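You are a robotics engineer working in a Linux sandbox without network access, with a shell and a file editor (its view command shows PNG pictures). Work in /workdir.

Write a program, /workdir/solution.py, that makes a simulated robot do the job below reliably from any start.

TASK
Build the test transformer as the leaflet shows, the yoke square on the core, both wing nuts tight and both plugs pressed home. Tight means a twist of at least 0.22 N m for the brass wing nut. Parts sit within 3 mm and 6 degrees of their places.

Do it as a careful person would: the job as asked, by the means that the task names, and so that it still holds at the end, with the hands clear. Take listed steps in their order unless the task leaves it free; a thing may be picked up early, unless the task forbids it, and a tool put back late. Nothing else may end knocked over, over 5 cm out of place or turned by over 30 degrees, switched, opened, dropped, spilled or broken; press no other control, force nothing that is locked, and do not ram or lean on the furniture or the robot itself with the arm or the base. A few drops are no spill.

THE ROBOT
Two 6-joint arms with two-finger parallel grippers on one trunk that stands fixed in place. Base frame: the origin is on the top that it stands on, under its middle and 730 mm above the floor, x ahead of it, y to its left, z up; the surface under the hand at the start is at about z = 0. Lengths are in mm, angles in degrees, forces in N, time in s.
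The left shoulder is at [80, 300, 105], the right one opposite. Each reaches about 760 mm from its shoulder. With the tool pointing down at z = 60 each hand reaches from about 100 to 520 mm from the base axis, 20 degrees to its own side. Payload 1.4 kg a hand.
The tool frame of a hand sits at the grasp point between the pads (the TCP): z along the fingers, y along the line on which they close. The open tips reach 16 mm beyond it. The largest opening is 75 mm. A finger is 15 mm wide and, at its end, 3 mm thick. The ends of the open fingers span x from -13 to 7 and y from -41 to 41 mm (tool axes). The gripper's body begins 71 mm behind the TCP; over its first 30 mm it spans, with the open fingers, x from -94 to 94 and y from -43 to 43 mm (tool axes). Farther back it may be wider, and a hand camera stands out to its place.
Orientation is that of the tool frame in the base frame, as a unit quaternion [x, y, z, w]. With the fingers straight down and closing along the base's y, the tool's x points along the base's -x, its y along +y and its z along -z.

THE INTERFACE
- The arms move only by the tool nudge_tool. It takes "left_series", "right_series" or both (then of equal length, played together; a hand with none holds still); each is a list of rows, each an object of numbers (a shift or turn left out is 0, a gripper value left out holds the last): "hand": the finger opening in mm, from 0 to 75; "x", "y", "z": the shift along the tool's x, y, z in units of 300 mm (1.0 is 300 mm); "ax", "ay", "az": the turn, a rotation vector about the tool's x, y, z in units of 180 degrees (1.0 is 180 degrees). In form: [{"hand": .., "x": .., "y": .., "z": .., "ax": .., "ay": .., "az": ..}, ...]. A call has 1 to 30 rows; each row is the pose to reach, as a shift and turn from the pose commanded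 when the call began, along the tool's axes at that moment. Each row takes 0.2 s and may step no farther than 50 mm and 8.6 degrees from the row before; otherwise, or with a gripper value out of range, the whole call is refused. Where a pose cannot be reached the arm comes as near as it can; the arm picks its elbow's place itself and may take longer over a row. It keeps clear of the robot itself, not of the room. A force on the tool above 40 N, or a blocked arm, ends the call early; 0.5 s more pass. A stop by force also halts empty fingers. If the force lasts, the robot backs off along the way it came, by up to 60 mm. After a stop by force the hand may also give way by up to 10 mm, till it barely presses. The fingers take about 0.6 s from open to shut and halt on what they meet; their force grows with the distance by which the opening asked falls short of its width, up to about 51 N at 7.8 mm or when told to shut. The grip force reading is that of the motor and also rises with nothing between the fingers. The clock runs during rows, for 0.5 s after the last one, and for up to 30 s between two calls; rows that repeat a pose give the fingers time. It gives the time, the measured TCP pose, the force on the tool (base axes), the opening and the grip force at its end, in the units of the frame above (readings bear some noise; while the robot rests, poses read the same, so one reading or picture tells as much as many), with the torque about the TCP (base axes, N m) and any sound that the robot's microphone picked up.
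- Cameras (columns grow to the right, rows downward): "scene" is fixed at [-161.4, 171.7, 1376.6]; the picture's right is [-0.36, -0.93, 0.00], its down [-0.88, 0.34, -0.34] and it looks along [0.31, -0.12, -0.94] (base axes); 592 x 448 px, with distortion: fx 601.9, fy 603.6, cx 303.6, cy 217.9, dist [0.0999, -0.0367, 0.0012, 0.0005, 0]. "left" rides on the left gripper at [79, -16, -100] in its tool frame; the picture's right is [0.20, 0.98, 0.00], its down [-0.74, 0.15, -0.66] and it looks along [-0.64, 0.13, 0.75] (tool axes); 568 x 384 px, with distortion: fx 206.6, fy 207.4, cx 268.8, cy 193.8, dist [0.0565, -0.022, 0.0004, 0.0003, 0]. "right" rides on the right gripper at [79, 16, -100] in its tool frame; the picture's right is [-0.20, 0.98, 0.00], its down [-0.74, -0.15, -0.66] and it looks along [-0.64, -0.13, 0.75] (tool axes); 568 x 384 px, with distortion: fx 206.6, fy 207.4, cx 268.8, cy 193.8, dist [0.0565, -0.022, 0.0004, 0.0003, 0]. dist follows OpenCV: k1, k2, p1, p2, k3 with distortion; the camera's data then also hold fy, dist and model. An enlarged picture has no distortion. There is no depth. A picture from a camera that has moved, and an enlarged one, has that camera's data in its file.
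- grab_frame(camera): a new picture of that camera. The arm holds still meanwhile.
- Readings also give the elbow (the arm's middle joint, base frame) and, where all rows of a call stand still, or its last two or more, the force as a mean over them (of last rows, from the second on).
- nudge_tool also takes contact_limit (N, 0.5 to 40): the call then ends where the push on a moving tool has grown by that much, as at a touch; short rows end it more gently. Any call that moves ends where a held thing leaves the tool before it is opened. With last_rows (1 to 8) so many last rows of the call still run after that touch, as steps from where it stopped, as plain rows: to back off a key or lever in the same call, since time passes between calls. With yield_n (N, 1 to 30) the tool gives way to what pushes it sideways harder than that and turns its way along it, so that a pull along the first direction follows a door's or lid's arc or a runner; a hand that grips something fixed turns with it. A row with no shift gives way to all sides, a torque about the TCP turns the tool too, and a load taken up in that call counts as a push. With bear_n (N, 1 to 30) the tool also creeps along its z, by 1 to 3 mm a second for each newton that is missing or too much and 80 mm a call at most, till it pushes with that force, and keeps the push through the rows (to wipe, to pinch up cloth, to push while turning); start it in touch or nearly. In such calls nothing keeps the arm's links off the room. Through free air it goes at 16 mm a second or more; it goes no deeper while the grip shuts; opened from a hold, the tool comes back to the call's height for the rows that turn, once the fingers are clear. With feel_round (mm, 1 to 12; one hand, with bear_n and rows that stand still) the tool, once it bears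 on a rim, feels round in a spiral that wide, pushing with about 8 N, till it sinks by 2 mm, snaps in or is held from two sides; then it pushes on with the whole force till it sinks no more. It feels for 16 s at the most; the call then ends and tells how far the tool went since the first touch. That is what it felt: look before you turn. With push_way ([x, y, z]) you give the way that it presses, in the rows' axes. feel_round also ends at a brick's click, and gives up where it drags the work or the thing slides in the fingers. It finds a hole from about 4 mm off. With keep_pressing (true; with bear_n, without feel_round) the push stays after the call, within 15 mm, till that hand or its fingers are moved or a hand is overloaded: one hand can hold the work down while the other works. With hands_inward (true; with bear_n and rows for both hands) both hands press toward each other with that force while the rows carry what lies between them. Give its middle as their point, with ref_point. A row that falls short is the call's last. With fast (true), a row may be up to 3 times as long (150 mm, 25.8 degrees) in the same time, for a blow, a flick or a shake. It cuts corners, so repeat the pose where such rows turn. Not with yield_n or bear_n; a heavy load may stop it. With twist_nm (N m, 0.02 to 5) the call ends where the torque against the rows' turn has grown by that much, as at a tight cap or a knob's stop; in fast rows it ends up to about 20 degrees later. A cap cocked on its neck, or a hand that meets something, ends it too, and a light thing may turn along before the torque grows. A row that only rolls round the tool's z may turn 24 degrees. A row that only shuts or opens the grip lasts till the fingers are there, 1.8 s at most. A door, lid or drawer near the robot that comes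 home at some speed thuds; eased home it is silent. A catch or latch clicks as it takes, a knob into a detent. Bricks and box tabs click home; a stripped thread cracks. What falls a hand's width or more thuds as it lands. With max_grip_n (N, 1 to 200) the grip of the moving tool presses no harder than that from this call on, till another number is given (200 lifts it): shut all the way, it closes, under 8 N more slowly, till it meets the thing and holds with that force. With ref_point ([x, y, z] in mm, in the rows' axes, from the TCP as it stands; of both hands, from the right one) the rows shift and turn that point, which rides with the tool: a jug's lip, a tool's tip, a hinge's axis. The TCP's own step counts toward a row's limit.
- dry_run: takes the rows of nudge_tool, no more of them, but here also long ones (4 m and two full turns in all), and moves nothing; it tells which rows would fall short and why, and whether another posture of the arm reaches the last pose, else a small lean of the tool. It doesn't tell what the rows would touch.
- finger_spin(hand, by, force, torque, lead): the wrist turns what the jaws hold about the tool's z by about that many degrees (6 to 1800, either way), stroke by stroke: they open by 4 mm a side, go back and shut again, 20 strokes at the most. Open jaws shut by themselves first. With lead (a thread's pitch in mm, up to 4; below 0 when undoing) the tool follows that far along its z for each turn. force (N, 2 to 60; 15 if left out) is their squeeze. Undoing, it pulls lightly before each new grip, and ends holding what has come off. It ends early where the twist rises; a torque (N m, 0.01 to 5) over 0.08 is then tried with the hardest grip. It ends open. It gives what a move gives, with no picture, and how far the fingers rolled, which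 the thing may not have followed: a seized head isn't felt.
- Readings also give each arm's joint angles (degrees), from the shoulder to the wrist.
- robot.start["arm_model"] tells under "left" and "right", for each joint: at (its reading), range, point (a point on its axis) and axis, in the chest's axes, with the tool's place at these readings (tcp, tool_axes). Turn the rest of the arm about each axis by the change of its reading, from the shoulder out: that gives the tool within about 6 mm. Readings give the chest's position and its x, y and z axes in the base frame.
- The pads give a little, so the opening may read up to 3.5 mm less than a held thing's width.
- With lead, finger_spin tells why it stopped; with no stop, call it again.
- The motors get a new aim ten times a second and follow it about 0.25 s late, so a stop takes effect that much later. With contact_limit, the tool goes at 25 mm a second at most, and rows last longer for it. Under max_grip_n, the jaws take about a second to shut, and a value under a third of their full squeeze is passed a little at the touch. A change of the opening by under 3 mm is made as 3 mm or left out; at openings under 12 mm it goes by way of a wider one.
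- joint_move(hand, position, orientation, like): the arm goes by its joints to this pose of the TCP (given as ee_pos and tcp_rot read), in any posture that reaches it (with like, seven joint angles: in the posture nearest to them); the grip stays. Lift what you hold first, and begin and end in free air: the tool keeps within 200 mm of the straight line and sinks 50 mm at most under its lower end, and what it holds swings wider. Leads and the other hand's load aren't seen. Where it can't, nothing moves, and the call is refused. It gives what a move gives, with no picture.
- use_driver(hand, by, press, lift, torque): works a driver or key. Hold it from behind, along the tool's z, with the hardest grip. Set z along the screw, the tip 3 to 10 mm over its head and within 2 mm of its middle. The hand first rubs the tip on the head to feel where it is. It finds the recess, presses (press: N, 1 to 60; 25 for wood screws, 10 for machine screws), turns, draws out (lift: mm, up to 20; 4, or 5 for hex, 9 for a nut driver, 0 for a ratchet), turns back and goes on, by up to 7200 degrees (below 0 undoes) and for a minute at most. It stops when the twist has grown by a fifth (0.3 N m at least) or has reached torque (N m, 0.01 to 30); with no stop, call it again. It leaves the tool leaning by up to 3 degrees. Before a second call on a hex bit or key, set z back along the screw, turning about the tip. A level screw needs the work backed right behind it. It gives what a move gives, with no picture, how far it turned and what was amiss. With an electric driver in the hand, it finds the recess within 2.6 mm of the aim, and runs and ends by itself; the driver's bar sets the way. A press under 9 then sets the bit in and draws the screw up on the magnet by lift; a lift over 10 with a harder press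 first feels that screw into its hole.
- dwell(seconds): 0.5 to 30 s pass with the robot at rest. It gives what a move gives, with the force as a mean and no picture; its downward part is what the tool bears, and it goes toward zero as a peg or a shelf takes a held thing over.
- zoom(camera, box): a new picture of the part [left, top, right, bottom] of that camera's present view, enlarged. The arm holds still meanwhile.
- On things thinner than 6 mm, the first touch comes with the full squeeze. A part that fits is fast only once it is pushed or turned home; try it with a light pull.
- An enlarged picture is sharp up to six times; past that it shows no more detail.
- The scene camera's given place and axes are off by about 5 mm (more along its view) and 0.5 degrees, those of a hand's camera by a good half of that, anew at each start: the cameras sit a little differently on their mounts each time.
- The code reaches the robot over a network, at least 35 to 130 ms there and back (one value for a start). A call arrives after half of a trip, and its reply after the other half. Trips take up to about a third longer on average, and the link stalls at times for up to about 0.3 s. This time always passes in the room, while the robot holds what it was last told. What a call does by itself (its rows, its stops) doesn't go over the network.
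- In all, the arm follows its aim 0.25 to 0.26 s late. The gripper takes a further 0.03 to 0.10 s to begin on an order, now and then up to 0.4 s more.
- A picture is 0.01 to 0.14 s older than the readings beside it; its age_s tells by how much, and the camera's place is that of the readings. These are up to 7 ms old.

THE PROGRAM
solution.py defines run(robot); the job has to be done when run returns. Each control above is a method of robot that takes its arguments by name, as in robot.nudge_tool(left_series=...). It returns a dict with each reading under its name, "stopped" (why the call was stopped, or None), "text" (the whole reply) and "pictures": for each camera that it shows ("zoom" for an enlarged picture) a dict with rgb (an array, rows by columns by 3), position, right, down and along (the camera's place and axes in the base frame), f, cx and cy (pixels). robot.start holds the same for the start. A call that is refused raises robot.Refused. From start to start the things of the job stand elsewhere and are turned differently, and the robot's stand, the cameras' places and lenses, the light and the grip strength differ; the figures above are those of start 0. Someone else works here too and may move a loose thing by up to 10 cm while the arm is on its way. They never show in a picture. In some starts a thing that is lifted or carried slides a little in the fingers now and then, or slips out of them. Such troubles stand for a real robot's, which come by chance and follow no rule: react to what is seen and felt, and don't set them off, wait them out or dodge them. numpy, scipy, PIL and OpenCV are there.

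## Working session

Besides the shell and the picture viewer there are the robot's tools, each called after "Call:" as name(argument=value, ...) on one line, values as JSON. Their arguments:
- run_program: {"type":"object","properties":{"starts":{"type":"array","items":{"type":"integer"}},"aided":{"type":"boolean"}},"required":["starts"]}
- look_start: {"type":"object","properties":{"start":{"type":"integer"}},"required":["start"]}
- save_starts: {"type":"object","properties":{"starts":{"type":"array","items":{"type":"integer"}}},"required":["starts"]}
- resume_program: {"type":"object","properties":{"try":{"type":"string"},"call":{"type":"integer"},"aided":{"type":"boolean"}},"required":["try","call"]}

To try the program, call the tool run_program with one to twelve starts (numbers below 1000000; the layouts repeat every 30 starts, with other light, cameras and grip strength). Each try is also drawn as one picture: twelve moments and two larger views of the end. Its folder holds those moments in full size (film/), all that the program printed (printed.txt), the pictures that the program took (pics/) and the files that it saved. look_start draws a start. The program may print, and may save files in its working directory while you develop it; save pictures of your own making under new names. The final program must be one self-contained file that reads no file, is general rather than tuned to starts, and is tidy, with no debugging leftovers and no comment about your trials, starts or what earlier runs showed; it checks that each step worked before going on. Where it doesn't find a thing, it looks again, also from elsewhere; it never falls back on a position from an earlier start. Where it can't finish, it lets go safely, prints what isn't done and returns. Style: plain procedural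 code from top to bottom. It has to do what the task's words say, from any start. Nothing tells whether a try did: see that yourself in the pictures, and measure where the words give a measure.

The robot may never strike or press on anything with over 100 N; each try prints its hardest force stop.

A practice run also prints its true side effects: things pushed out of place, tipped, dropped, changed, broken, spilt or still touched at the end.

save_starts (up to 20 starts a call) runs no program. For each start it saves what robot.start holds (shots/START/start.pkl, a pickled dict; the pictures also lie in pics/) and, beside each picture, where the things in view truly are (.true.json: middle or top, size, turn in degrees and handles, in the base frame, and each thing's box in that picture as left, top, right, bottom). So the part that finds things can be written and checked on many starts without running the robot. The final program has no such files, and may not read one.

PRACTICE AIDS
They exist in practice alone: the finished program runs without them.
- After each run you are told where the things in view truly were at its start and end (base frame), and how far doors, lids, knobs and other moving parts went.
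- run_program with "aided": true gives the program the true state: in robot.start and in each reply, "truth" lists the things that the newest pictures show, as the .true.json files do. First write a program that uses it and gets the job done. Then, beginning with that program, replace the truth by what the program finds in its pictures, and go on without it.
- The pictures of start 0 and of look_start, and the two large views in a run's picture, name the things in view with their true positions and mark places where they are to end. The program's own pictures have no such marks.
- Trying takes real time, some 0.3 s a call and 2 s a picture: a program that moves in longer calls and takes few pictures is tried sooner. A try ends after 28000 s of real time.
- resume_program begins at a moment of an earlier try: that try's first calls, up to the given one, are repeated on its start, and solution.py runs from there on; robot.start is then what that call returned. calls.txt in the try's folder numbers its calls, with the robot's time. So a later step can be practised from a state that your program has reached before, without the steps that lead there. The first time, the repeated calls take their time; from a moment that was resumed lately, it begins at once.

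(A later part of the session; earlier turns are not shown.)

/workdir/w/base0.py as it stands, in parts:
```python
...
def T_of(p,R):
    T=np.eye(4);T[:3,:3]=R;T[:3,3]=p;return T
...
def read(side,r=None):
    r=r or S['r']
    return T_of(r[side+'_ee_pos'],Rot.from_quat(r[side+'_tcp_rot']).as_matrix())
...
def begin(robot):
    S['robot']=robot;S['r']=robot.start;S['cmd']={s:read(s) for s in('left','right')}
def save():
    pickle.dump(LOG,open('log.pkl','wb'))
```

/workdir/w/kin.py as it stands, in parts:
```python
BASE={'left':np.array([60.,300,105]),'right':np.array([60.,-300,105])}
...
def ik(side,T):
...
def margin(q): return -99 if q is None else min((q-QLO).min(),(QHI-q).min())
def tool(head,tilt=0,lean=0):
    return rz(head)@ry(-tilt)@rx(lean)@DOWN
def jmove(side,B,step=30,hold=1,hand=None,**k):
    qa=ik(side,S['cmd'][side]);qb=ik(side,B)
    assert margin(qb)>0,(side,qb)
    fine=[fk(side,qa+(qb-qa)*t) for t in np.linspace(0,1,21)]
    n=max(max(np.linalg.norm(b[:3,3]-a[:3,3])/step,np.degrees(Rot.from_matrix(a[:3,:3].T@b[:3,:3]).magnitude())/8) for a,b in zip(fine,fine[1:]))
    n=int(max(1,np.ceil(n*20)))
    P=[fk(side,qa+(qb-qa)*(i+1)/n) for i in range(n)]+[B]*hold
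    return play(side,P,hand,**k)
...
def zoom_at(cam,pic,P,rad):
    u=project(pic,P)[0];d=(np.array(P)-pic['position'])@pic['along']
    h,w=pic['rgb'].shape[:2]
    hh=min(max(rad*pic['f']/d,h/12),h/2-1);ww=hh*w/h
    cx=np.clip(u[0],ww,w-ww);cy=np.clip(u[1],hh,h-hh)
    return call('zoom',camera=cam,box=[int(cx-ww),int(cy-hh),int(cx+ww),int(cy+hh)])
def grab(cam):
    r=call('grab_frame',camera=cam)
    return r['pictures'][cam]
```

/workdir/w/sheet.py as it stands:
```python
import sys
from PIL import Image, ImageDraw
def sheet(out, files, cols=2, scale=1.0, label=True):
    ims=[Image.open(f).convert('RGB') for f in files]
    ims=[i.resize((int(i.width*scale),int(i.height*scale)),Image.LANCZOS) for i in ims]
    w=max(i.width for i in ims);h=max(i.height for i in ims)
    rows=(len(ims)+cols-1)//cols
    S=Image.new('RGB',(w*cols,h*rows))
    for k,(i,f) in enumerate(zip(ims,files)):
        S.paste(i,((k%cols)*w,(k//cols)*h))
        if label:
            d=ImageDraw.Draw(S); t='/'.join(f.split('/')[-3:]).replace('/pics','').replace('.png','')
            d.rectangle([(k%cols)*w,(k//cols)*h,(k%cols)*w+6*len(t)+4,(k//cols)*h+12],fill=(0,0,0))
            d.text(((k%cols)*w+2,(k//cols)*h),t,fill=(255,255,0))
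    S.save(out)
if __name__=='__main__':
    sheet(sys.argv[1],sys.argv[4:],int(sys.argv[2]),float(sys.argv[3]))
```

Call:
run_program(starts=[0])

```text
start 0: the program ran to its end; ended at 60 s after 62 calls; force stops 0; side effects: none; picture: runs/006_start0/film.png
truly, at the start (base frame, mm): fibre spacer middle [270.0, 175.0, 14.0], turned -90.0 degrees; red coil middle [358.0, 192.0, 35.0], turned -65.0 degrees; fibre spacer middle [319.0, -221.0, 14.0], turned 92.0 degrees; blue coil middle [422.0, -224.0, 35.0], turned 139.0 degrees; insulating plate middle [280.0, 335.0, 25.0], turned -90.0 degrees; iron yoke middle [380.0, 335.0, 23.0], turned -86.0 degrees; clamp bar middle [455.0, 270.0, 26.0], turned -90.0 degrees; brass wing nut middle [327.0, -280.0, 18.0], turned 179.0 degrees; brass wing nut middle [270.0, -340.0, 20.0], turned -60.0 degrees; bridging plug middle [415.0, -301.0, 17.0], turned -35.0 degrees; lamp plug middle [492.0, -114.0, 17.0], turned 30.0 degrees; black measuring lead middle [461.0, 472.0, 2.0]; yellow measuring lead middle [462.0, -472.0, 2.0]; transformer leaflet middle [645.0, 228.0, 133.0], turned -90.0 degrees; red measuring lead middle [461.0, 525.0, 2.0]; blue measuring lead middle [461.0, -525.0, 2.0]
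truly, at the end (base frame, mm): fibre spacer middle [270.0, 175.0, 14.0], turned -90.0 degrees; red coil middle [358.0, 192.0, 35.0], turned -65.0 degrees; fibre spacer middle [319.0, -221.0, 14.0], turned 92.0 degrees; blue coil middle [422.0, -224.0, 35.0], turned 139.0 degrees; insulating plate middle [280.0, 335.0, 25.0], turned -90.0 degrees; iron yoke middle [380.0, 335.0, 23.0], turned -86.0 degrees; clamp bar middle [455.0, 270.0, 26.0], turned -90.0 degrees; brass wing nut middle [327.0, -280.0, 18.0], turned 179.0 degrees; brass wing nut middle [270.0, -340.0, 20.0], turned -60.0 degrees; bridging plug middle [415.0, -301.0, 17.0], turned -35.0 degrees; lamp plug middle [492.0, -114.0, 17.0], turned 30.0 degrees; transformer stand middle [345.0, 0.0, 89.0], turned -90.0 degrees; transformer kit board middle [365.0, 0.0, 13.0], turned -90.0 degrees; blue antistatic t-shirt middle [635.0, -117.0, 49.0], its own corners (two of the hem, then the upper outer ends) [[543.0, -126.0, 10.0], [645.0, -98.0, 7.0], [554.0, -246.0, 17.0], [567.0, -58.0, 6.0]], the middle of its top edge [743.0, -149.0, 10.0], 12% lying open; transformer leaflet middle [645.0, 228.0, 133.0], turned -90.0 degrees; washing basket middle [643.0, -140.0, 60.0], turned -90.0 degrees
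 35.9, 228.6] [ 0.2 -0.1 -1.4] [0.42 0.4  0.13] [0.6, -2.5, 1.8] [49.4, 15.1, 0.0, 63.0, 83.1, 100.5, 27.7] [] 2.38 21.6
(0, 1, 0) [301.0, 38.2, 228.3] [ 1.   0.2 -1.7] [0.4  0.41 0.24] [0.6, -3.0, 2.8] [49.1, 14.7, 0.0, 63.5, 82.9, 100.5, 27.4] [] 3.23 22.6
(0, 1, 0) [300.7, 39.7, 228.8] [ 0.7 -0.3 -1.2] [0.38 0.29 0.24] [1.4, -1.5, 2.2] [48.9, 14.4, 0.0, 63.8, 82.9, 100.5, 27.3] [] 2.33 23.6
(0, -1, 0) [300.9, 39.0, 230.2] [0.9 1.  0.2] [0.15 0.2  0.07] [-1.3, 1.2, -2.1] [49.0, 14.4, 0.0, 63.5, 82.9, 100.5, 27.3] [] 2.49 24.7
(0, -1, 0) [300.1, 37.9, 231.3] [0.1 1.9 1.3] [ 0.   -0.    0.06] [-0.4, 1.8, -2.3] [49.2, 14.4, 0.0, 63.2, 82.9, 100.5, 27.4] [] 2.22 25.7
(0, -1, 0) [300.2, 35.8, 231.7] [0.2 1.8 1.7] [-0.08  0.01 -0.07] [-1.3, 2.0, -2.2] [49.4, 14.8, 0.0, 62.6, 83.1, 100.5, 27.6] [] 3.0 27.0
(0, -1, 0) [300.4, 32.9, 231.7] [0.4 0.9 1.7] [-0.07  0.12 -0.08] [-0.3, 2.4, 0.1] [49.6, 15.4, 0.0, 61.8, 83.4, 100.6, 27.8] [] 3.02 28.0
(0, -1, 0) [300.4, 30.8, 230.9] [0.4 0.8 0.9] [-0.18  0.14 -0.1 ] [-1.3, 1.7, -0.8] [49.9, 15.8, 0.0, 61.5, 83.4, 100.6, 28.0] [] 2.54 29.0
(0, 0, 1) [300.8, 29.9, 233.6] [ 0.8 -0.1  1.6] [-0.2   0.03 -0.09] [-1.8, 1.6, -2.9] [49.9, 16.3, 0.0, 60.1, 84.2, 100.6, 28.0] [] 2.53 30.1
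(0, 0, 1) [300.3, 30.7, 234.8] [0.3 0.7 0.8] [-0.18  0.14 -0.1 ] [-0.8, 2.2, -1.5] [49.9, 16.3, 0.0, 59.8, 84.6, 100.6, 28.0] [] 2.83 31.2
(0, 0, 1) [300.0, 31.7, 236.5] [0.  1.7 0.5] [-0.05  0.23 -0.08] [0.1, 0.2, -1.3] [49.8, 16.4, 0.0, 59.3, 85.1, 100.5, 28.0] [] 3.06 32.2
(0, 0, 1) [300.7, 30.5, 239.1] [0.7 0.5 1.1] [-0.31  0.16 -0.01] [-1.0, 1.5, -2.9] [49.8, 16.8, 0.0, 58.1, 85.6, 100.6, 28.0] [] 3.71 33.2
(0, 0, 1) [301.2, 29.6, 240.8] [ 1.2 -0.4  0.8] [-0.61 -0.26 -0.06] [-1.3, 1.5, -2.0] [49.8, 16.9, 0.0, 57.6, 85.7, 100.6, 28.0] [] 2.7 34.3
(0, 0, -1) [300.9, 29.3, 240.8] [ 0.9 -0.7  2.8] [-0.61 -0.26 -0.06] [2.0, 0.5, 0.5] [49.9, 16.9, 0.0, 57.6, 85.6, 100.6, 28.1] [] 2.42 35.3
(0, 0, -1) [299.8, 30.1, 237.0] [-0.2  0.1  1. ] [-0.03  0.34 -0.08] [1.3, -1.6, 2.4] [50.0, 16.9, 0.0, 58.4, 85.6, 100.6, 28.2] [] 2.73 36.3
(0, 0, -1) [300.1, 30.1, 232.4] [ 0.1  0.1 -1.6] [ 0.37  0.64 -0.01] [1.2, -2.4, 3.1] [49.9, 16.8, 0.0, 59.7, 84.9, 100.6, 28.2] [] 3.88 37.4
(0, 0, -1) [300.1, 30.3, 231.1] [ 0.1  0.3 -0.9] [ 0.24  0.55 -0.03] [1.0, -2.0, 2.6] [49.9, 16.6, 0.0, 60.4, 84.4, 100.6, 28.2] [] 3.34 38.4
(0, 0, -1) [300.4, 30.0, 229.0] [ 0.4  0.  -1. ] [ 0.35  0.53 -0.01] [1.1, -2.1, 1.8] [49.9, 16.4, 0.0, 61.2, 83.8, 100.6, 28.2] [] 2.91 39.4
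```

```bash
cd /workdir; d=$(ls -d runs/* | tail -1); ls $d/pics/*.png | xargs -n1 basename | tr '\n' ' '; cat $d/printed.txt
```

```text
000_left.png 000_right.png 000_scene.png 005_left.png 006_zoom.png 049_right.png 050_zoom.png 053_right.png 054_zoom.png 055_scene.png 056_zoom.png 058_right.png 059_zoom.png 060_scene.png 061_zoom.png 063_right.png 064_zoom.png 065_scene.png 066_zoom.png 068_right.png 069_zoom.png 070_scene.png 071_zoom.png time: 1.6
left_ee_pos: [352.3, 281.5, 200.6]
left_tcp_rot: [0.003, 0.995, -0.001, 0.103]
left_ft_force: [3.0, 0.5, 1.5]
left_moment: [-0.05, -0.02, 0.0]
left_grip_width: 75.0
left_finger_force: 0.0
left_joint angles: [3.4, 5.8, 0.0, 80.2, 82.2, 90.5, 3.1]
left_elbow: [105.8, 296.9, 368.0]
right_ee_pos: [397.6, -298.2, 121.7]
right_tcp_rot: [-0.003, 1.0, -0.004, -0.012]
right_ft_force: [0.3, 0.2, -0.3]
right_moment: [0.02, -0.01, 0.01]
right_grip_width: 75.0
right_finger_force: 0.1
right_joint angles: [0.6, 26.0, 0.0, 73.5, 81.8, 90.5, 0.3]
right_elbow: [196.0, -299.2, 342.0]
left joints allow a turn about the tool's z of: [130.0, -120.0]
chest position: [-0.0, 0.1, 105.1]
chest axes: [[1.0, 0.0, 0.0], [0.0, 1.0, 0.0], [0.0, 0.0, 1.0]] [] (array([2.3, 1.5, 0.6]), array([-0.08,  0.18, -0.35]))
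(array([ 1. , -2.1, -0.2]), array([-0.08,  0.18, -0.35]))
[] (array([-3.5, -1. ,  0.7]), array([-0.05,  0.23, -0.08]))
left hand would fall short: row 1 (row 1: joint 4 at its end (1 is at the shoulder); short by 282.0 mm and 0.0 degrees; no clear posture reaches the last pose from here)
time: 8.2
left_ee_pos: [296.5, 28.9, 230.6]
left_tcp_rot: [0.171, 0.967, -0.034, 0.186]
left_ft_force: [0.3, 1.3, -1.6]
left_mean force: [-0.61, 1.32, -1.03]
left_moment: [-0.02, 0.01, -0.04]
left_grip_width: 75.0
left_finger_force: 0.0
left_joint angles: [50.6, 15.7, 0.0, 61.7, 83.6, 100.9, 28.7]
left_elbow: [118.0, 228.9, 359.1]
right_ee_pos: [350.9, -282.0, 199.7]
right_tcp_rot: [0.003, 0.995, -0.001, 0.103]
right_ft_force: [1.8, -0.7, 1.6]
right_mean force: [2.02, -0.41, 1.43]
right_moment: [-0.02, 0.01, -0.05]
right_grip_width: 75.0
right_finger_force: 0.1
right_joint angles: [3.5, 5.4, 0.0, 80.8, 82.0, 90.9, 3.7]
right_elbow: [105.0, -297.2, 367.9]
chest position: [-0.0, 0.1, 105.1]
chest axes: [[1.0, 0.0, 0.0], [0.0, 1.0, 0.0], [0.0, 0.0, 1.0]] (array([-3.5, -1.1,  0.6]), array([-0.05,  0.23, -0.08]))
(1, 0, 0) [299.2, 29.1, 231.1] [-2.8 -0.9  1.1] [-0.11  0.01  0.04] [-2.1, 2.7, -2.7] [50.2, 15.9, 0.0, 61.3, 83.5, 100.8, 28.5] [] 2.48 9.2
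(1, 0, 0) [302.1, 30.0, 231.1] [-1.9  0.   1.1] [-0.04 -0.11  0.17] [-0.8, 1.3, -1.3] [49.8, 16.2, 0.0, 61.0, 83.5, 100.8, 28.2] [] 3.73 10.2
(1, 0, 0) [304.8, 29.9, 231.0] [-1.2 -0.1  1. ] [-0.04 -0.11  0.17] [-2.3, 1.7, -2.9] [49.5, 16.6, 0.0, 60.4, 83.6, 100.7, 27.9] [] 2.57 11.3
(1, 0, 0) [306.5, 30.3, 231.3] [-1.5  0.3  1.3] [-0.04 -0.11  0.17] [-2.3, 1.9, -2.4] [49.2, 16.9, 0.0, 59.9, 83.7, 100.6, 27.6] [] 3.24 12.3
(1, 0, 0) [309.5, 31.0, 231.7] [-0.5  1.   1.7] [-0.04 -0.11  0.17] [-1.6, 0.8, -2.1] [48.8, 17.3, 0.0, 59.4, 83.8, 100.5, 27.2] [] 2.75 13.3
(-1, 0, 0) [309.1, 30.4, 231.7] [1.1 0.4 1.7] [-0.02 -0.12  0.06] [0.3, -0.3, 0.6] [48.9, 17.3, 0.0, 59.3, 83.8, 100.5, 27.2] [] 2.34 14.4
(-1, 0, 0) [307.9, 30.3, 230.5] [1.9 0.3 0.5] [0.13 0.09 0.08] [2.0, -1.3, 1.3] [49.1, 17.3, 0.0, 59.6, 83.8, 100.5, 27.3] [] 2.29 15.4
(-1, 0, 0) [306.2, 30.6, 229.9] [ 2.2  0.6 -0.1] [ 0.29  0.17 -0.02] [1.5, -0.9, 1.5] [49.3, 17.1, 0.0, 60.0, 83.9, 100.5, 27.4] [] 2.42 16.4
(-1, 0, 0) [302.9, 31.2, 229.7] [ 0.9  1.2 -0.3] [ 0.33  0.4  -0.02] [2.3, -2.2, 2.4] [49.5, 16.6, 0.0, 60.7, 83.9, 100.5, 27.7] [] 3.01 17.5
(-1, 0, 0) [301.6, 30.8, 229.4] [ 1.6  0.8 -0.6] [ 0.35  0.53 -0.01] [1.2, 0.1, 0.1] [49.7, 16.4, 0.0, 61.0, 83.8, 100.6, 27.9] [] 2.27 18.5
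(0, 1, 0) [301.2, 32.0, 229.2] [ 1.2  0.  -0.8] [0.2  0.44 0.09] [1.6, -1.5, 2.5] [49.6, 16.0, 0.0, 61.5, 83.6, 100.6, 27.9] [] 2.19 19.5
(0, 1, 0) [300.8, 34.3, 229.0] [ 0.8  0.3 -1. ] [0.31 0.42 0.11] [2.5, -2.8, 3.7] [49.4, 15.5, 0.0, 62.3, 83.3, 100.5, 27.8] [] 2.38 20.6
(0, 1, 0) [300.2, 35.9, 228.6] [ 0.2 -0.1 -1.4] [0.42 0.4  0.13] [0.6, -2.5, 1.8] [49.4, 15.1, 0.0, 63.0, 83.1, 100.5, 27.7] [] 2.38 21.6
(0, 1, 0) [301.0, 38.2, 228.3] [ 1.   0.2 -1.7] [0.4  0.41 0.24] [0.6, -3.0, 2.8] [49.1, 14.7, 0.0, 63.5, 82.9, 100.5, 27.4] [] 3.23 22.6
(0, 1, 0) [300.7, 39.7, 228.8] [ 0.7 -0.3 -1.2] [0.38 0.29 0.24] [1.4, -1.5, 2.2] [48.9, 14.4, 0.0, 63.8, 82.9, 100.5, 27.3] [] 2.33 23.6
(0, -1, 0) [300.9, 39.0, 230.2] [0.9 1.  0.2] [0.15 0.2  0.07] [-1.3, 1.2, -2.1] [49.0, 14.4, 0.0, 63.5, 82.9, 100.5, 27.3] [] 2.49 24.7
(0, -1, 0) [300.1, 37.9, 231.3] [0.1 1.9 1.3] [ 0.   -0.    0.06] [-0.4, 1.8, -2.3] [49.2, 14.4, 0.0, 63.2, 82.9, 100.5, 27.4] [] 2.22 25.7
(0, -1, 0) [300.2, 35.8, 231.7] [0.2 1.8 1.7] [-0.08  0.01 -0.07] [-1.3, 2.0, -2.2] [49.4, 14.8, 0.0, 62.6, 83.1, 100.5, 27.6] [] 3.0 27.0
(0, -1, 0) [300.4, 32.9, 231.7] [0.4 0.9 1.7] [-0.07  0.12 -0.08] [-0.3, 2.4, 0.1] [49.6, 15.4, 0.0, 61.8, 83.4, 100.6, 27.8] [] 3.02 28.0
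(0, -1, 0) [300.4, 30.8, 230.9] [0.4 0.8 0.9] [-0.18  0.14 -0.1 ] [-1.3, 1.7, -0.8] [49.9, 15.8, 0.0, 61.5, 83.4, 100.6, 28.0] [] 2.54 29.0
(0, 0, 1) [300.8, 29.9, 233.6] [ 0.8 -0.1  1.6] [-0.2   0.03 -0.09] [-1.8, 1.6, -2.9] [49.9, 16.3, 0.0, 60.1, 84.2, 100.6, 28.0] [] 2.53 30.1
(0, 0, 1) [300.3, 30.7, 234.8] [0.3 0.7 0.8] [-0.18  0.14 -0.1 ] [-0.8, 2.2, -1.5] [49.9, 16.3, 0.0, 59.8, 84.6, 100.6, 28.0] [] 2.83 31.2
(0, 0, 1) [300.0, 31.7, 236.5] [0.  1.7 0.5] [-0.05  0.23 -0.08] [0.1, 0.2, -1.3] [49.8, 16.4, 0.0, 59.3, 85.1, 100.5, 28.0] [] 3.06 32.2
(0, 0, 1) [300.7, 30.5, 239.1] [0.7 0.5 1.1] [-0.31  0.16 -0.01] [-1.0, 1.5, -2.9] [49.8, 16.8, 0.0, 58.1, 85.6, 100.6, 28.0] [] 3.71 33.2
(0, 0, 1) [301.2, 29.6, 240.8] [ 1.2 -0.4  0.8] [-0.61 -0.26 -0.06] [-1.3, 1.5, -2.0] [49.8, 16.9, 0.0, 57.6, 85.7, 100.6, 28.0] [] 2.7 34.3
(0, 0, -1) [300.9, 29.3, 240.8] [ 0.9 -0.7  2.8] [-0.61 -0.26 -0.06] [2.0, 0.5, 0.5] [49.9, 16.9, 0.0, 57.6, 85.6, 100.6, 28.1] [] 2.42 35.3
(0, 0, -1) [299.8, 30.1, 237.0] [-0.2  0.1  1. ] [-0.03  0.34 -0.08] [1.3, -1.6, 2.4] [50.0, 16.9, 0.0, 58.4, 85.6, 100.6, 28.2] [] 2.73 36.3
(0, 0, -1) [300.1, 30.1, 232.4] [ 0.1  0.1 -1.6] [ 0.37  0.64 -0.01] [1.2, -2.4, 3.1] [49.9, 16.8, 0.0, 59.7, 84.9, 100.6, 28.2] [] 3.88 37.4
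(0, 0, -1) [300.1, 30.3, 231.1] [ 0.1  0.3 -0.9] [ 0.24  0.55 -0.03] [1.0, -2.0, 2.6] [49.9, 16.6, 0.0, 60.4, 84.4, 100.6, 28.2] [] 3.34 38.4
(0, 0, -1) [300.4, 30.0, 229.0] [ 0.4  0.  -1. ] [ 0.35  0.53 -0.01] [1.1, -2.1, 1.8] [49.9, 16.4, 0.0, 61.2, 83.8, 100.6, 28.2] [] 2.91 39.4
```

```bash
cd /workdir; P=runs/006_start0/pics; python3 w/sheet.py w/a.png 3 1 $P/005_left.png $P/006_zoom.png $P/049_right.png $P/0{50,54,59,64,69,56}_zoom.png
```

```text
(no output)
```

View /workdir/w/a.png

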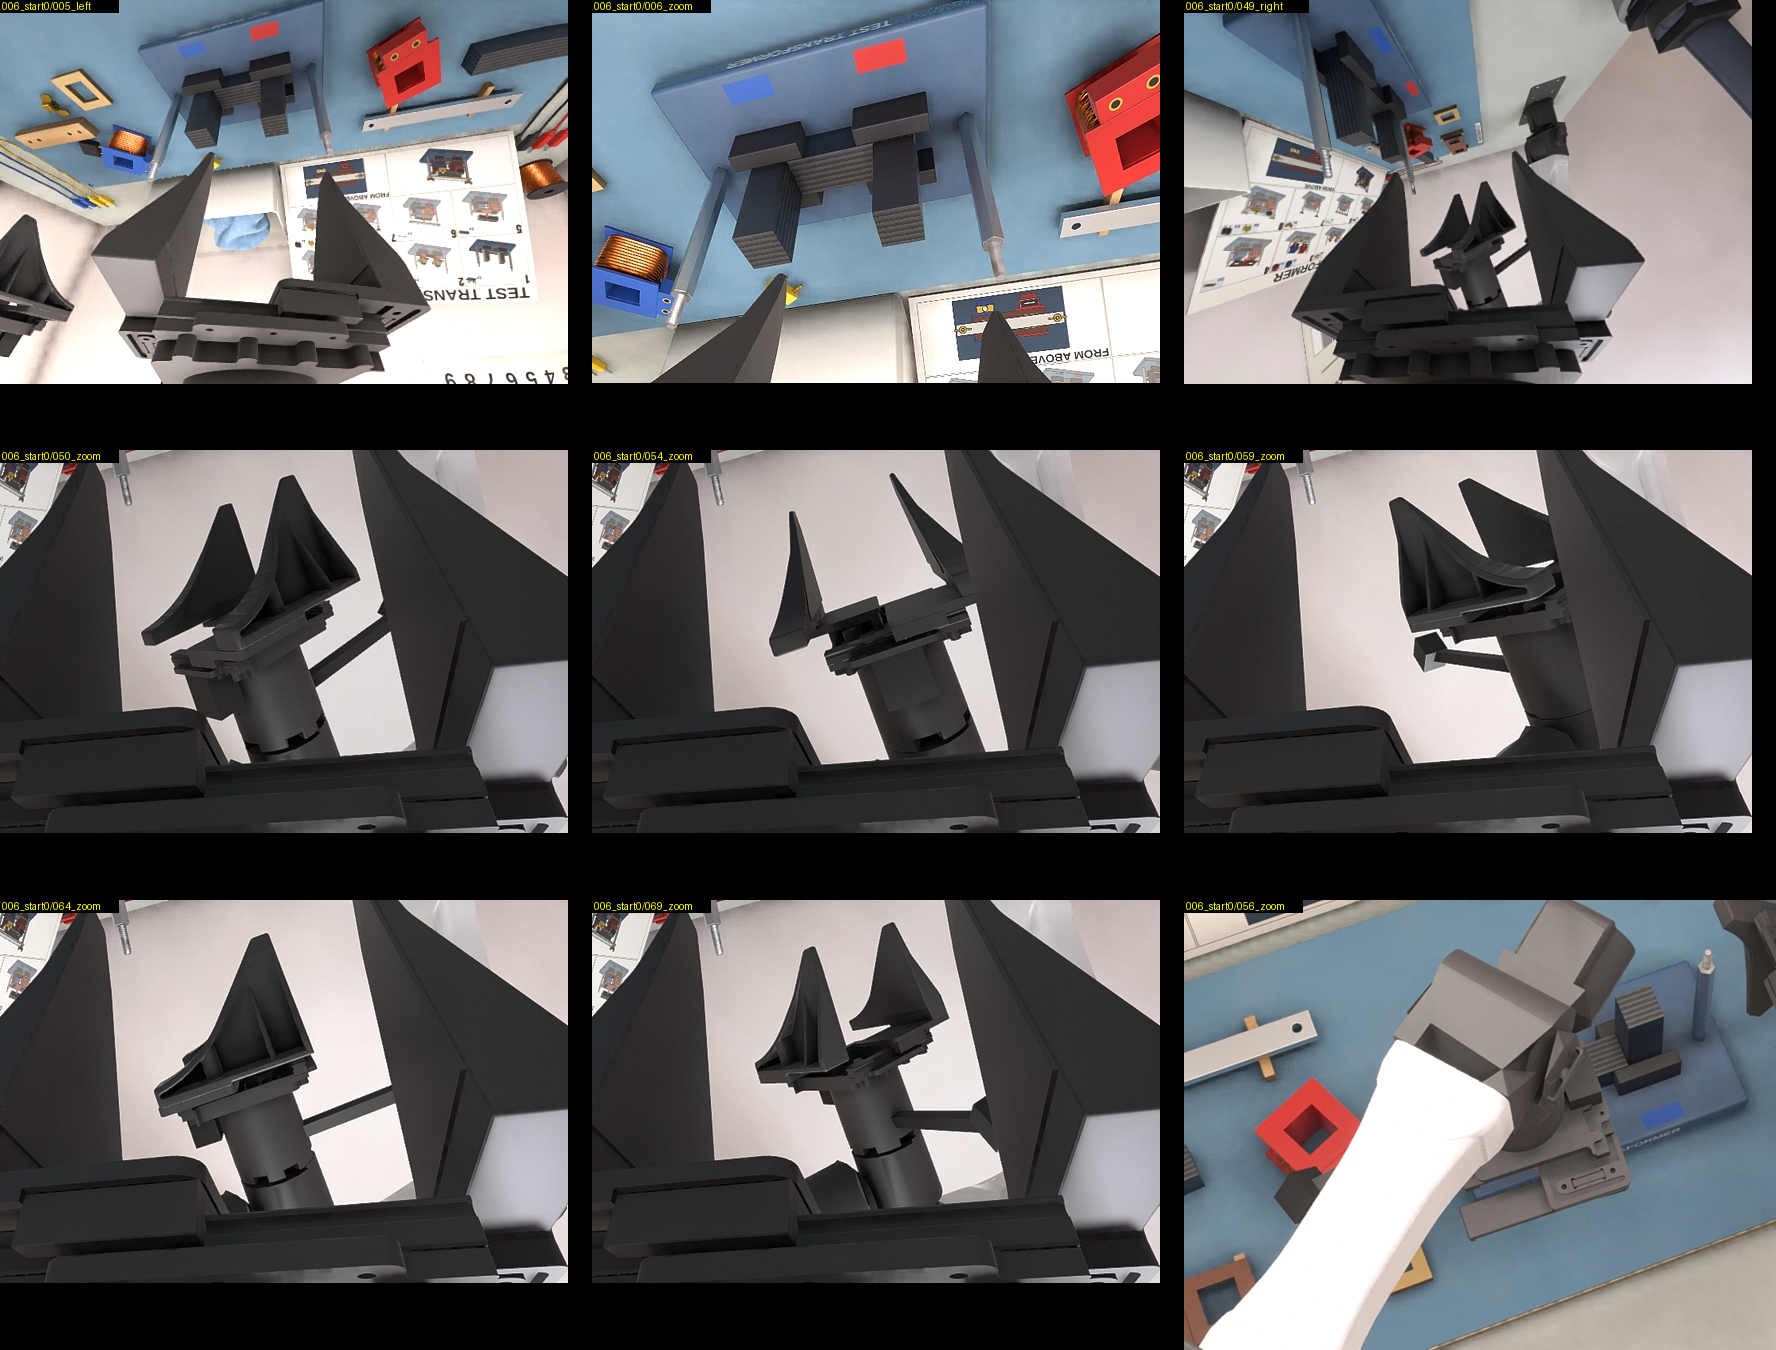

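```bash
cd /workdir; cat >> w/kin.py <<'EOF'
def cam_pic(side):
    T=read(side);s=1 if side=='left' else -1
    R=T[:3,:3]@np.array([[.2*s,.98,0],[-.74,.15*s,-.66],[-.64,.13*s,.75]]).T
    return dict(position=T[:3,3]+T[:3,:3]@[79,-16*s,-100],right=R[:,0],down=R[:,1],along=R[:,2],f=206.6,cx=268.8,cy=193.8,rgb=np.zeros((384,568,1)))
def look(side,P,rad): return zoom_at(side,cam_pic(side),P,rad)
EOF
cat > w/e2.py <<'EOF'
def run(robot):
    begin(robot)
    try:
        th={}
        for t in robot.start['truth']: th.setdefault(t['name'],[]).append(t)
        off=np.array(th['clamp bar'][0]['centre'])-[455,270,26]
        C=off+[345,0,60]
        for side in('left','right'):
            s=1 if side=='left' else -1
            jmove(side,T_of([300,s*300,190],tool(0,10)),step=45)
            grab(side)
        for side in('left','right'):
            s=1 if side=='left' else -1
            for p,h,t,l in [((330,110,215),-50,20,0),((330,20,215),-90,20,20),((310,10,215),0,20,-20),((240,20,150),0,10,-10),((240,20,150),0,40,0),((240,80,150),-40,10,0),((240,20,160),-10,5,-15),((330,60,215),-130,10,25),((330,60,215),30,0,-25),((330,110,215),-50,20,0)]:
                B=T_of(off+[p[0],s*p[1],p[2]],tool(s*h,t,s*l))
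                if margin(ik(side,B))<1: print('skip',side,p,h,t,l); continue
                jmove(side,B,step=45)
                look(side,C,140)
            jmove(side,T_of([300,s*300,190],tool(0,10)),step=45)
        for name,rad in [('red coil',55),('fibre spacer',45),('insulating plate',65),('iron yoke',55),('clamp bar',90),('brass wing nut',22),('bridging plug',32),('lamp plug',32)]:
            for t in th.get(name,[])[:2]:
                c=np.array(t['centre']);side='left' if c[1]>off[1] else 'right'
                a=np.degrees(np.arctan2(c[1]-BASE[side][1],c[0]-60))
                for tilt in range(0,40,3):
                    B=T_of([c[0],c[1],100],tool(a,tilt))
                    if margin(ik(side,B))>2: break
                jmove(side,B,step=45); look(side,c,rad)
    finally: save()
EOF
cat w/base0.py w/kin.py w/e2.py > solution.py
```

```text
(no output)
```

Call:
run_program(starts=[0,9,5], aided=true)

```text
start 0: the program ran to its end; ended at 80 s after 66 calls; force stops 0; side effects: none; picture: runs/007_start0/film.png
truly, at the start (base frame, mm): fibre spacer middle [270.0, 175.0, 14.0], turned -90.0 degrees; red coil middle [358.0, 192.0, 35.0], turned -65.0 degrees; fibre spacer middle [319.0, -221.0, 14.0], turned 92.0 degrees; blue coil middle [422.0, -224.0, 35.0], turned 139.0 degrees; insulating plate middle [280.0, 335.0, 25.0], turned -90.0 degrees; iron yoke middle [380.0, 335.0, 23.0], turned -86.0 degrees; clamp bar middle [455.0, 270.0, 26.0], turned -90.0 degrees; brass wing nut middle [327.0, -280.0, 18.0], turned 179.0 degrees; brass wing nut middle [270.0, -340.0, 20.0], turned -60.0 degrees; bridging plug middle [415.0, -301.0, 17.0], turned -35.0 degrees; lamp plug middle [492.0, -114.0, 17.0],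 turned 30.0 degrees; black measuring lead middle [461.0, 472.0, 2.0]; yellow measuring lead middle [462.0, -472.0, 2.0]; transformer leaflet middle [645.0, 228.0, 133.0], turned -90.0 degrees; red measuring lead middle [461.0, 525.0, 2.0]; blue measuring lead middle [461.0, -525.0, 2.0]
truly, at the end (base frame, mm): fibre spacer middle [270.0, 175.0, 14.0], turned -90.0 degrees; red coil middle [358.0, 192.0, 35.0], turned -65.0 degrees; fibre spacer middle [319.0, -221.0, 14.0], turned 92.0 degrees; blue coil middle [422.0, -224.0, 35.0], turned 139.0 degrees; insulating plate middle [280.0, 335.0, 25.0], turned -90.0 degrees; iron yoke middle [380.0, 335.0, 23.0], turned -86.0 degrees; clamp bar middle [455.0, 270.0, 26.0], turned -90.0 degrees; lamp plug middle [492.0, -114.0, 17.0], turned 30.0 degrees; blue antistatic t-shirt middle [635.0, -117.0, 49.0], its own corners (two of the hem, then the upper outer ends) [[543.0, -126.0, 10.0], [645.0, -98.0, 7.0], [554.0, -246.0, 17.0], [567.0, -58.0, 6.0]], the middle of its top edge [743.0, -149.0, 10.0], 12% lying open; washing basket middle [643.0, -140.0, 60.0], turned -90.0 degrees; transformer leaflet middle [645.0, 228.0, 133.0], turned -90.0 degrees; transformer kit board middle [365.0, 0.0, 13.0], turned -90.0 degrees; transformer stand middle [345.0, 0.0, 89.0], turned -90.0 degrees; black measuring lead middle [461.0, 472.0, 2.0]; black test plug middle [592.0, 458.0, 7.0], turned -90.0 degrees; black test plug middle [592.0, 486.0, 7.0], turned -90.0 degrees

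start 9: the program ran to its end; ended at 74 s after 66 calls; force stops 0; side effects: none; picture: runs/007_start9/film.png
truly, at the start (base frame, mm): fibre spacer middle [270.0, 175.0, 14.0], turned -90.0 degrees; red coil middle [382.0, 172.0, 35.0], turned -145.0 degrees; fibre spacer middle [325.0, -166.0, 14.0], turned 67.0 degrees; blue coil middle [415.0, -217.0, 35.0], turned 15.0 degrees; insulating plate middle [280.0, 335.0, 25.0], turned -90.0 degrees; iron yoke middle [380.0, 335.0, 23.0], turned -86.0 degrees; clamp bar middle [455.0, 270.0, 26.0], turned -90.0 degrees; brass wing nut middle [270.0, -270.0, 20.0], turned -120.0 degrees; brass wing nut middle [408.0, -304.0, 18.0], turned 63.0 degrees; bridging plug middle [323.0, -344.0, 17.0], turned -83.0 degrees; lamp plug middle [361.0, -435.0, 17.0], turned -28.0 degrees; black measuring lead middle [461.0, 472.0, 2.0]; yellow measuring lead middle [462.0, -472.0, 2.0]; transformer leaflet middle [645.0, 228.0, 133.0], turned -90.0 degrees; red measuring lead middle [461.0, 525.0, 2.0]; blue measuring lead middle [461.0, -525.0, 2.0]
truly, at the end (base frame, mm): fibre spacer middle [270.0, 175.0, 14.0], turned -90.0 degrees; red coil middle [382.0, 172.0, 35.0], turned -145.0 degrees; fibre spacer middle [325.0, -166.0, 14.0], turned 67.0 degrees; blue coil middle [415.0, -217.0, 35.0], turned 15.0 degrees; insulating plate middle [280.0, 335.0, 25.0], turned -90.0 degrees; iron yoke middle [380.0, 335.0, 23.0], turned -86.0 degrees; clamp bar middle [455.0, 270.0, 26.0], turned -90.0 degrees; brass wing nut middle [270.0, -270.0, 20.0], turned -120.0 degrees; brass wing nut middle [409.0, -302.0, 17.0], turned 63.0 degrees; bridging plug middle [323.0, -344.0, 17.0], turned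 -83.0 degrees; lamp plug middle [361.0, -435.0, 17.0], turned -28.0 degrees; yellow measuring lead middle [462.0, -472.0, 2.0]; blue measuring lead middle [461.0, -525.0, 2.0]; transformer leaflet middle [645.0, 228.0, 133.0], turned -90.0 degrees; black measuring lead middle [461.0, 472.0, 2.0]; yellow test plug middle [592.0, -458.0, 7.0], turned -90.0 degrees

start 5: the program ran to its end; ended at 75 s after 66 calls; force stops 0; side effects: none; picture: runs/007_start5/film.png
truly, at the start (base frame, mm): fibre spacer middle [270.0, 125.0, 14.0], turned -90.0 degrees; red coil middle [358.0, 142.0, 35.0], turned -65.0 degrees; fibre spacer middle [344.0, -246.0, 14.0], turned 175.0 degrees; blue coil middle [422.0, -263.0, 35.0], turned -20.0 degrees; insulating plate middle [280.0, 285.0, 25.0], turned -90.0 degrees; iron yoke middle [380.0, 285.0, 23.0], turned -86.0 degrees; clamp bar middle [455.0, 220.0, 26.0], turned -90.0 degrees; brass wing nut middle [414.0, -387.0, 18.0], turned -24.0 degrees; brass wing nut middle [267.0, -305.0, 18.0], turned -118.0 degrees; bridging plug middle [319.0, -398.0, 17.0], turned 129.0 degrees; lamp plug middle [422.0, -460.0, 17.0], turned 123.0 degrees; black measuring lead middle [461.0, 422.0, 2.0]; red measuring lead middle [461.0, 475.0, 2.0]; black test plug middle [592.0, 408.0, 7.0], turned -90.0 degrees; yellow measuring lead middle [462.0, -522.0, 2.0]; transformer stand middle [345.0, -50.0, 89.0], turned -90.0 degrees
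truly, at the end (base frame, mm): fibre spacer middle [270.0, 125.0, 14.0], turned -90.0 degrees; red coil middle [358.0, 142.0, 35.0], turned -65.0 degrees; blue coil middle [422.0, -263.0, 35.0], turned -20.0 degrees; insulating plate middle [280.0, 285.0, 25.0], turned -90.0 degrees; iron yoke middle [380.0, 285.0, 23.0], turned -86.0 degrees; clamp bar middle [455.0, 220.0, 26.0], turned -90.0 degrees; brass wing nut middle [417.0, -388.0, 17.0], turned -25.0 degrees; brass wing nut middle [268.0, -302.0, 17.0], turned -118.0 degrees; bridging plug middle [319.0, -398.0, 17.0], turned 129.0 degrees; lamp plug middle [422.0, -460.0, 17.0], turned 123.0 degrees; yellow measuring lead middle [462.0, -522.0, 2.0]; blue measuring lead middle [461.0, -575.0, 2.0]; transformer leaflet middle [645.0, 178.0, 133.0], turned -90.0 degrees; yellow test plug middle [592.0, -508.0, 7.0], turned -90.0 degrees; yellow test plug middle [592.0, -536.0, 7.0], turned -90.0 degrees; blue test plug middle [592.0, -561.0, 7.0], turned -90.0 degrees
```

```bash
cd /workdir; ls -l --time-style=full-iso runs/*/log.pkl runs/*/solution.py | tail -8
```

```text
-rw-r--r-- 1 agent agent 116140 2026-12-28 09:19:41.528906714 +0000 runs/006_start0/log.pkl
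-rw-r--r-- 1 agent agent   6896 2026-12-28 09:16:35.308167239 +0000 runs/006_start0/solution.py
-rw-r--r-- 1 agent agent 287785 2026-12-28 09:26:46.890827030 +0000 runs/007_start0/log.pkl
-rw-r--r-- 1 agent agent   7502 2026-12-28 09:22:32.636069340 +0000 runs/007_start0/solution.py
-rw-r--r-- 1 agent agent 289162 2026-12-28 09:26:46.746827024 +0000 runs/007_start5/log.pkl
-rw-r--r-- 1 agent agent   7502 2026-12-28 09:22:32.727622735 +0000 runs/007_start5/solution.py
-rw-r--r-- 1 agent agent 288716 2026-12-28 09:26:59.354827556 +0000 runs/007_start9/log.pkl
-rw-r--r-- 1 agent agent   7502 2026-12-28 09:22:33.828069762 +0000 runs/007_start9/solution.py
```

```bash
cd /workdir; for s in 0 9 5; do ls runs/007_start$s/pics/*.png | xargs -n1 basename | tr '\n' ' '; echo; cat runs/007_start$s/printed.txt; done; python3 w/sheet.py w/a.png 3 1 $(ls runs/007_start0/pics/*zoom.png | tail -10 | grep -v XX | head -10 | sed -n '1,2p;4,10p'); python3 w/sheet.py w/b.png 4 0.8 $(ls runs/007_start9/pics/*zoom.png | tail -4)  $(ls runs/007_start5/pics/*zoom.png | tail -4) $(ls runs/007_start5/pics/*[tt].png | tail -2) $(ls runs/007_start9/pics/*[tt].png | tail -2)
```

```text
000_left.png 000_right.png 000_scene.png 002_left.png 004_right.png 007_zoom.png 009_zoom.png 012_zoom.png 014_zoom.png 016_zoom.png 019_zoom.png 021_zoom.png 024_zoom.png 026_zoom.png 029_zoom.png 033_zoom.png 035_zoom.png 038_zoom.png 040_zoom.png 042_zoom.png 045_zoom.png 047_zoom.png 050_zoom.png 053_zoom.png 055_zoom.png 059_zoom.png 061_zoom.png 063_zoom.png 066_zoom.png 068_zoom.png 070_zoom.png 072_zoom.png 075_zoom.png 077_zoom.png 079_zoom.png 
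000_left.png 000_right.png 000_scene.png 002_left.png 004_right.png 006_zoom.png 009_zoom.png 011_zoom.png 014_zoom.png 016_zoom.png 018_zoom.png 021_zoom.png 023_zoom.png 026_zoom.png 028_zoom.png 032_zoom.png 034_zoom.png 037_zoom.png 039_zoom.png 041_zoom.png 044_zoom.png 046_zoom.png 049_zoom.png 051_zoom.png 054_zoom.png 057_zoom.png 060_zoom.png 062_zoom.png 064_zoom.png 066_zoom.png 069_zoom.png 071_zoom.png 073_zoom.png 075_zoom.png 078_zoom.png 
000_left.png 000_right.png 000_scene.png 002_left.png 004_right.png 007_zoom.png 009_zoom.png 012_zoom.png 014_zoom.png 016_zoom.png 019_zoom.png 021_zoom.png 024_zoom.png 026_zoom.png 029_zoom.png 032_zoom.png 035_zoom.png 037_zoom.png 039_zoom.png 042_zoom.png 044_zoom.png 046_zoom.png 049_zoom.png 051_zoom.png 054_zoom.png 057_zoom.png 060_zoom.png 062_zoom.png 064_zoom.png 066_zoom.png 069_zoom.png 071_zoom.png 073_zoom.png 075_zoom.png 078_zoom.png 
```

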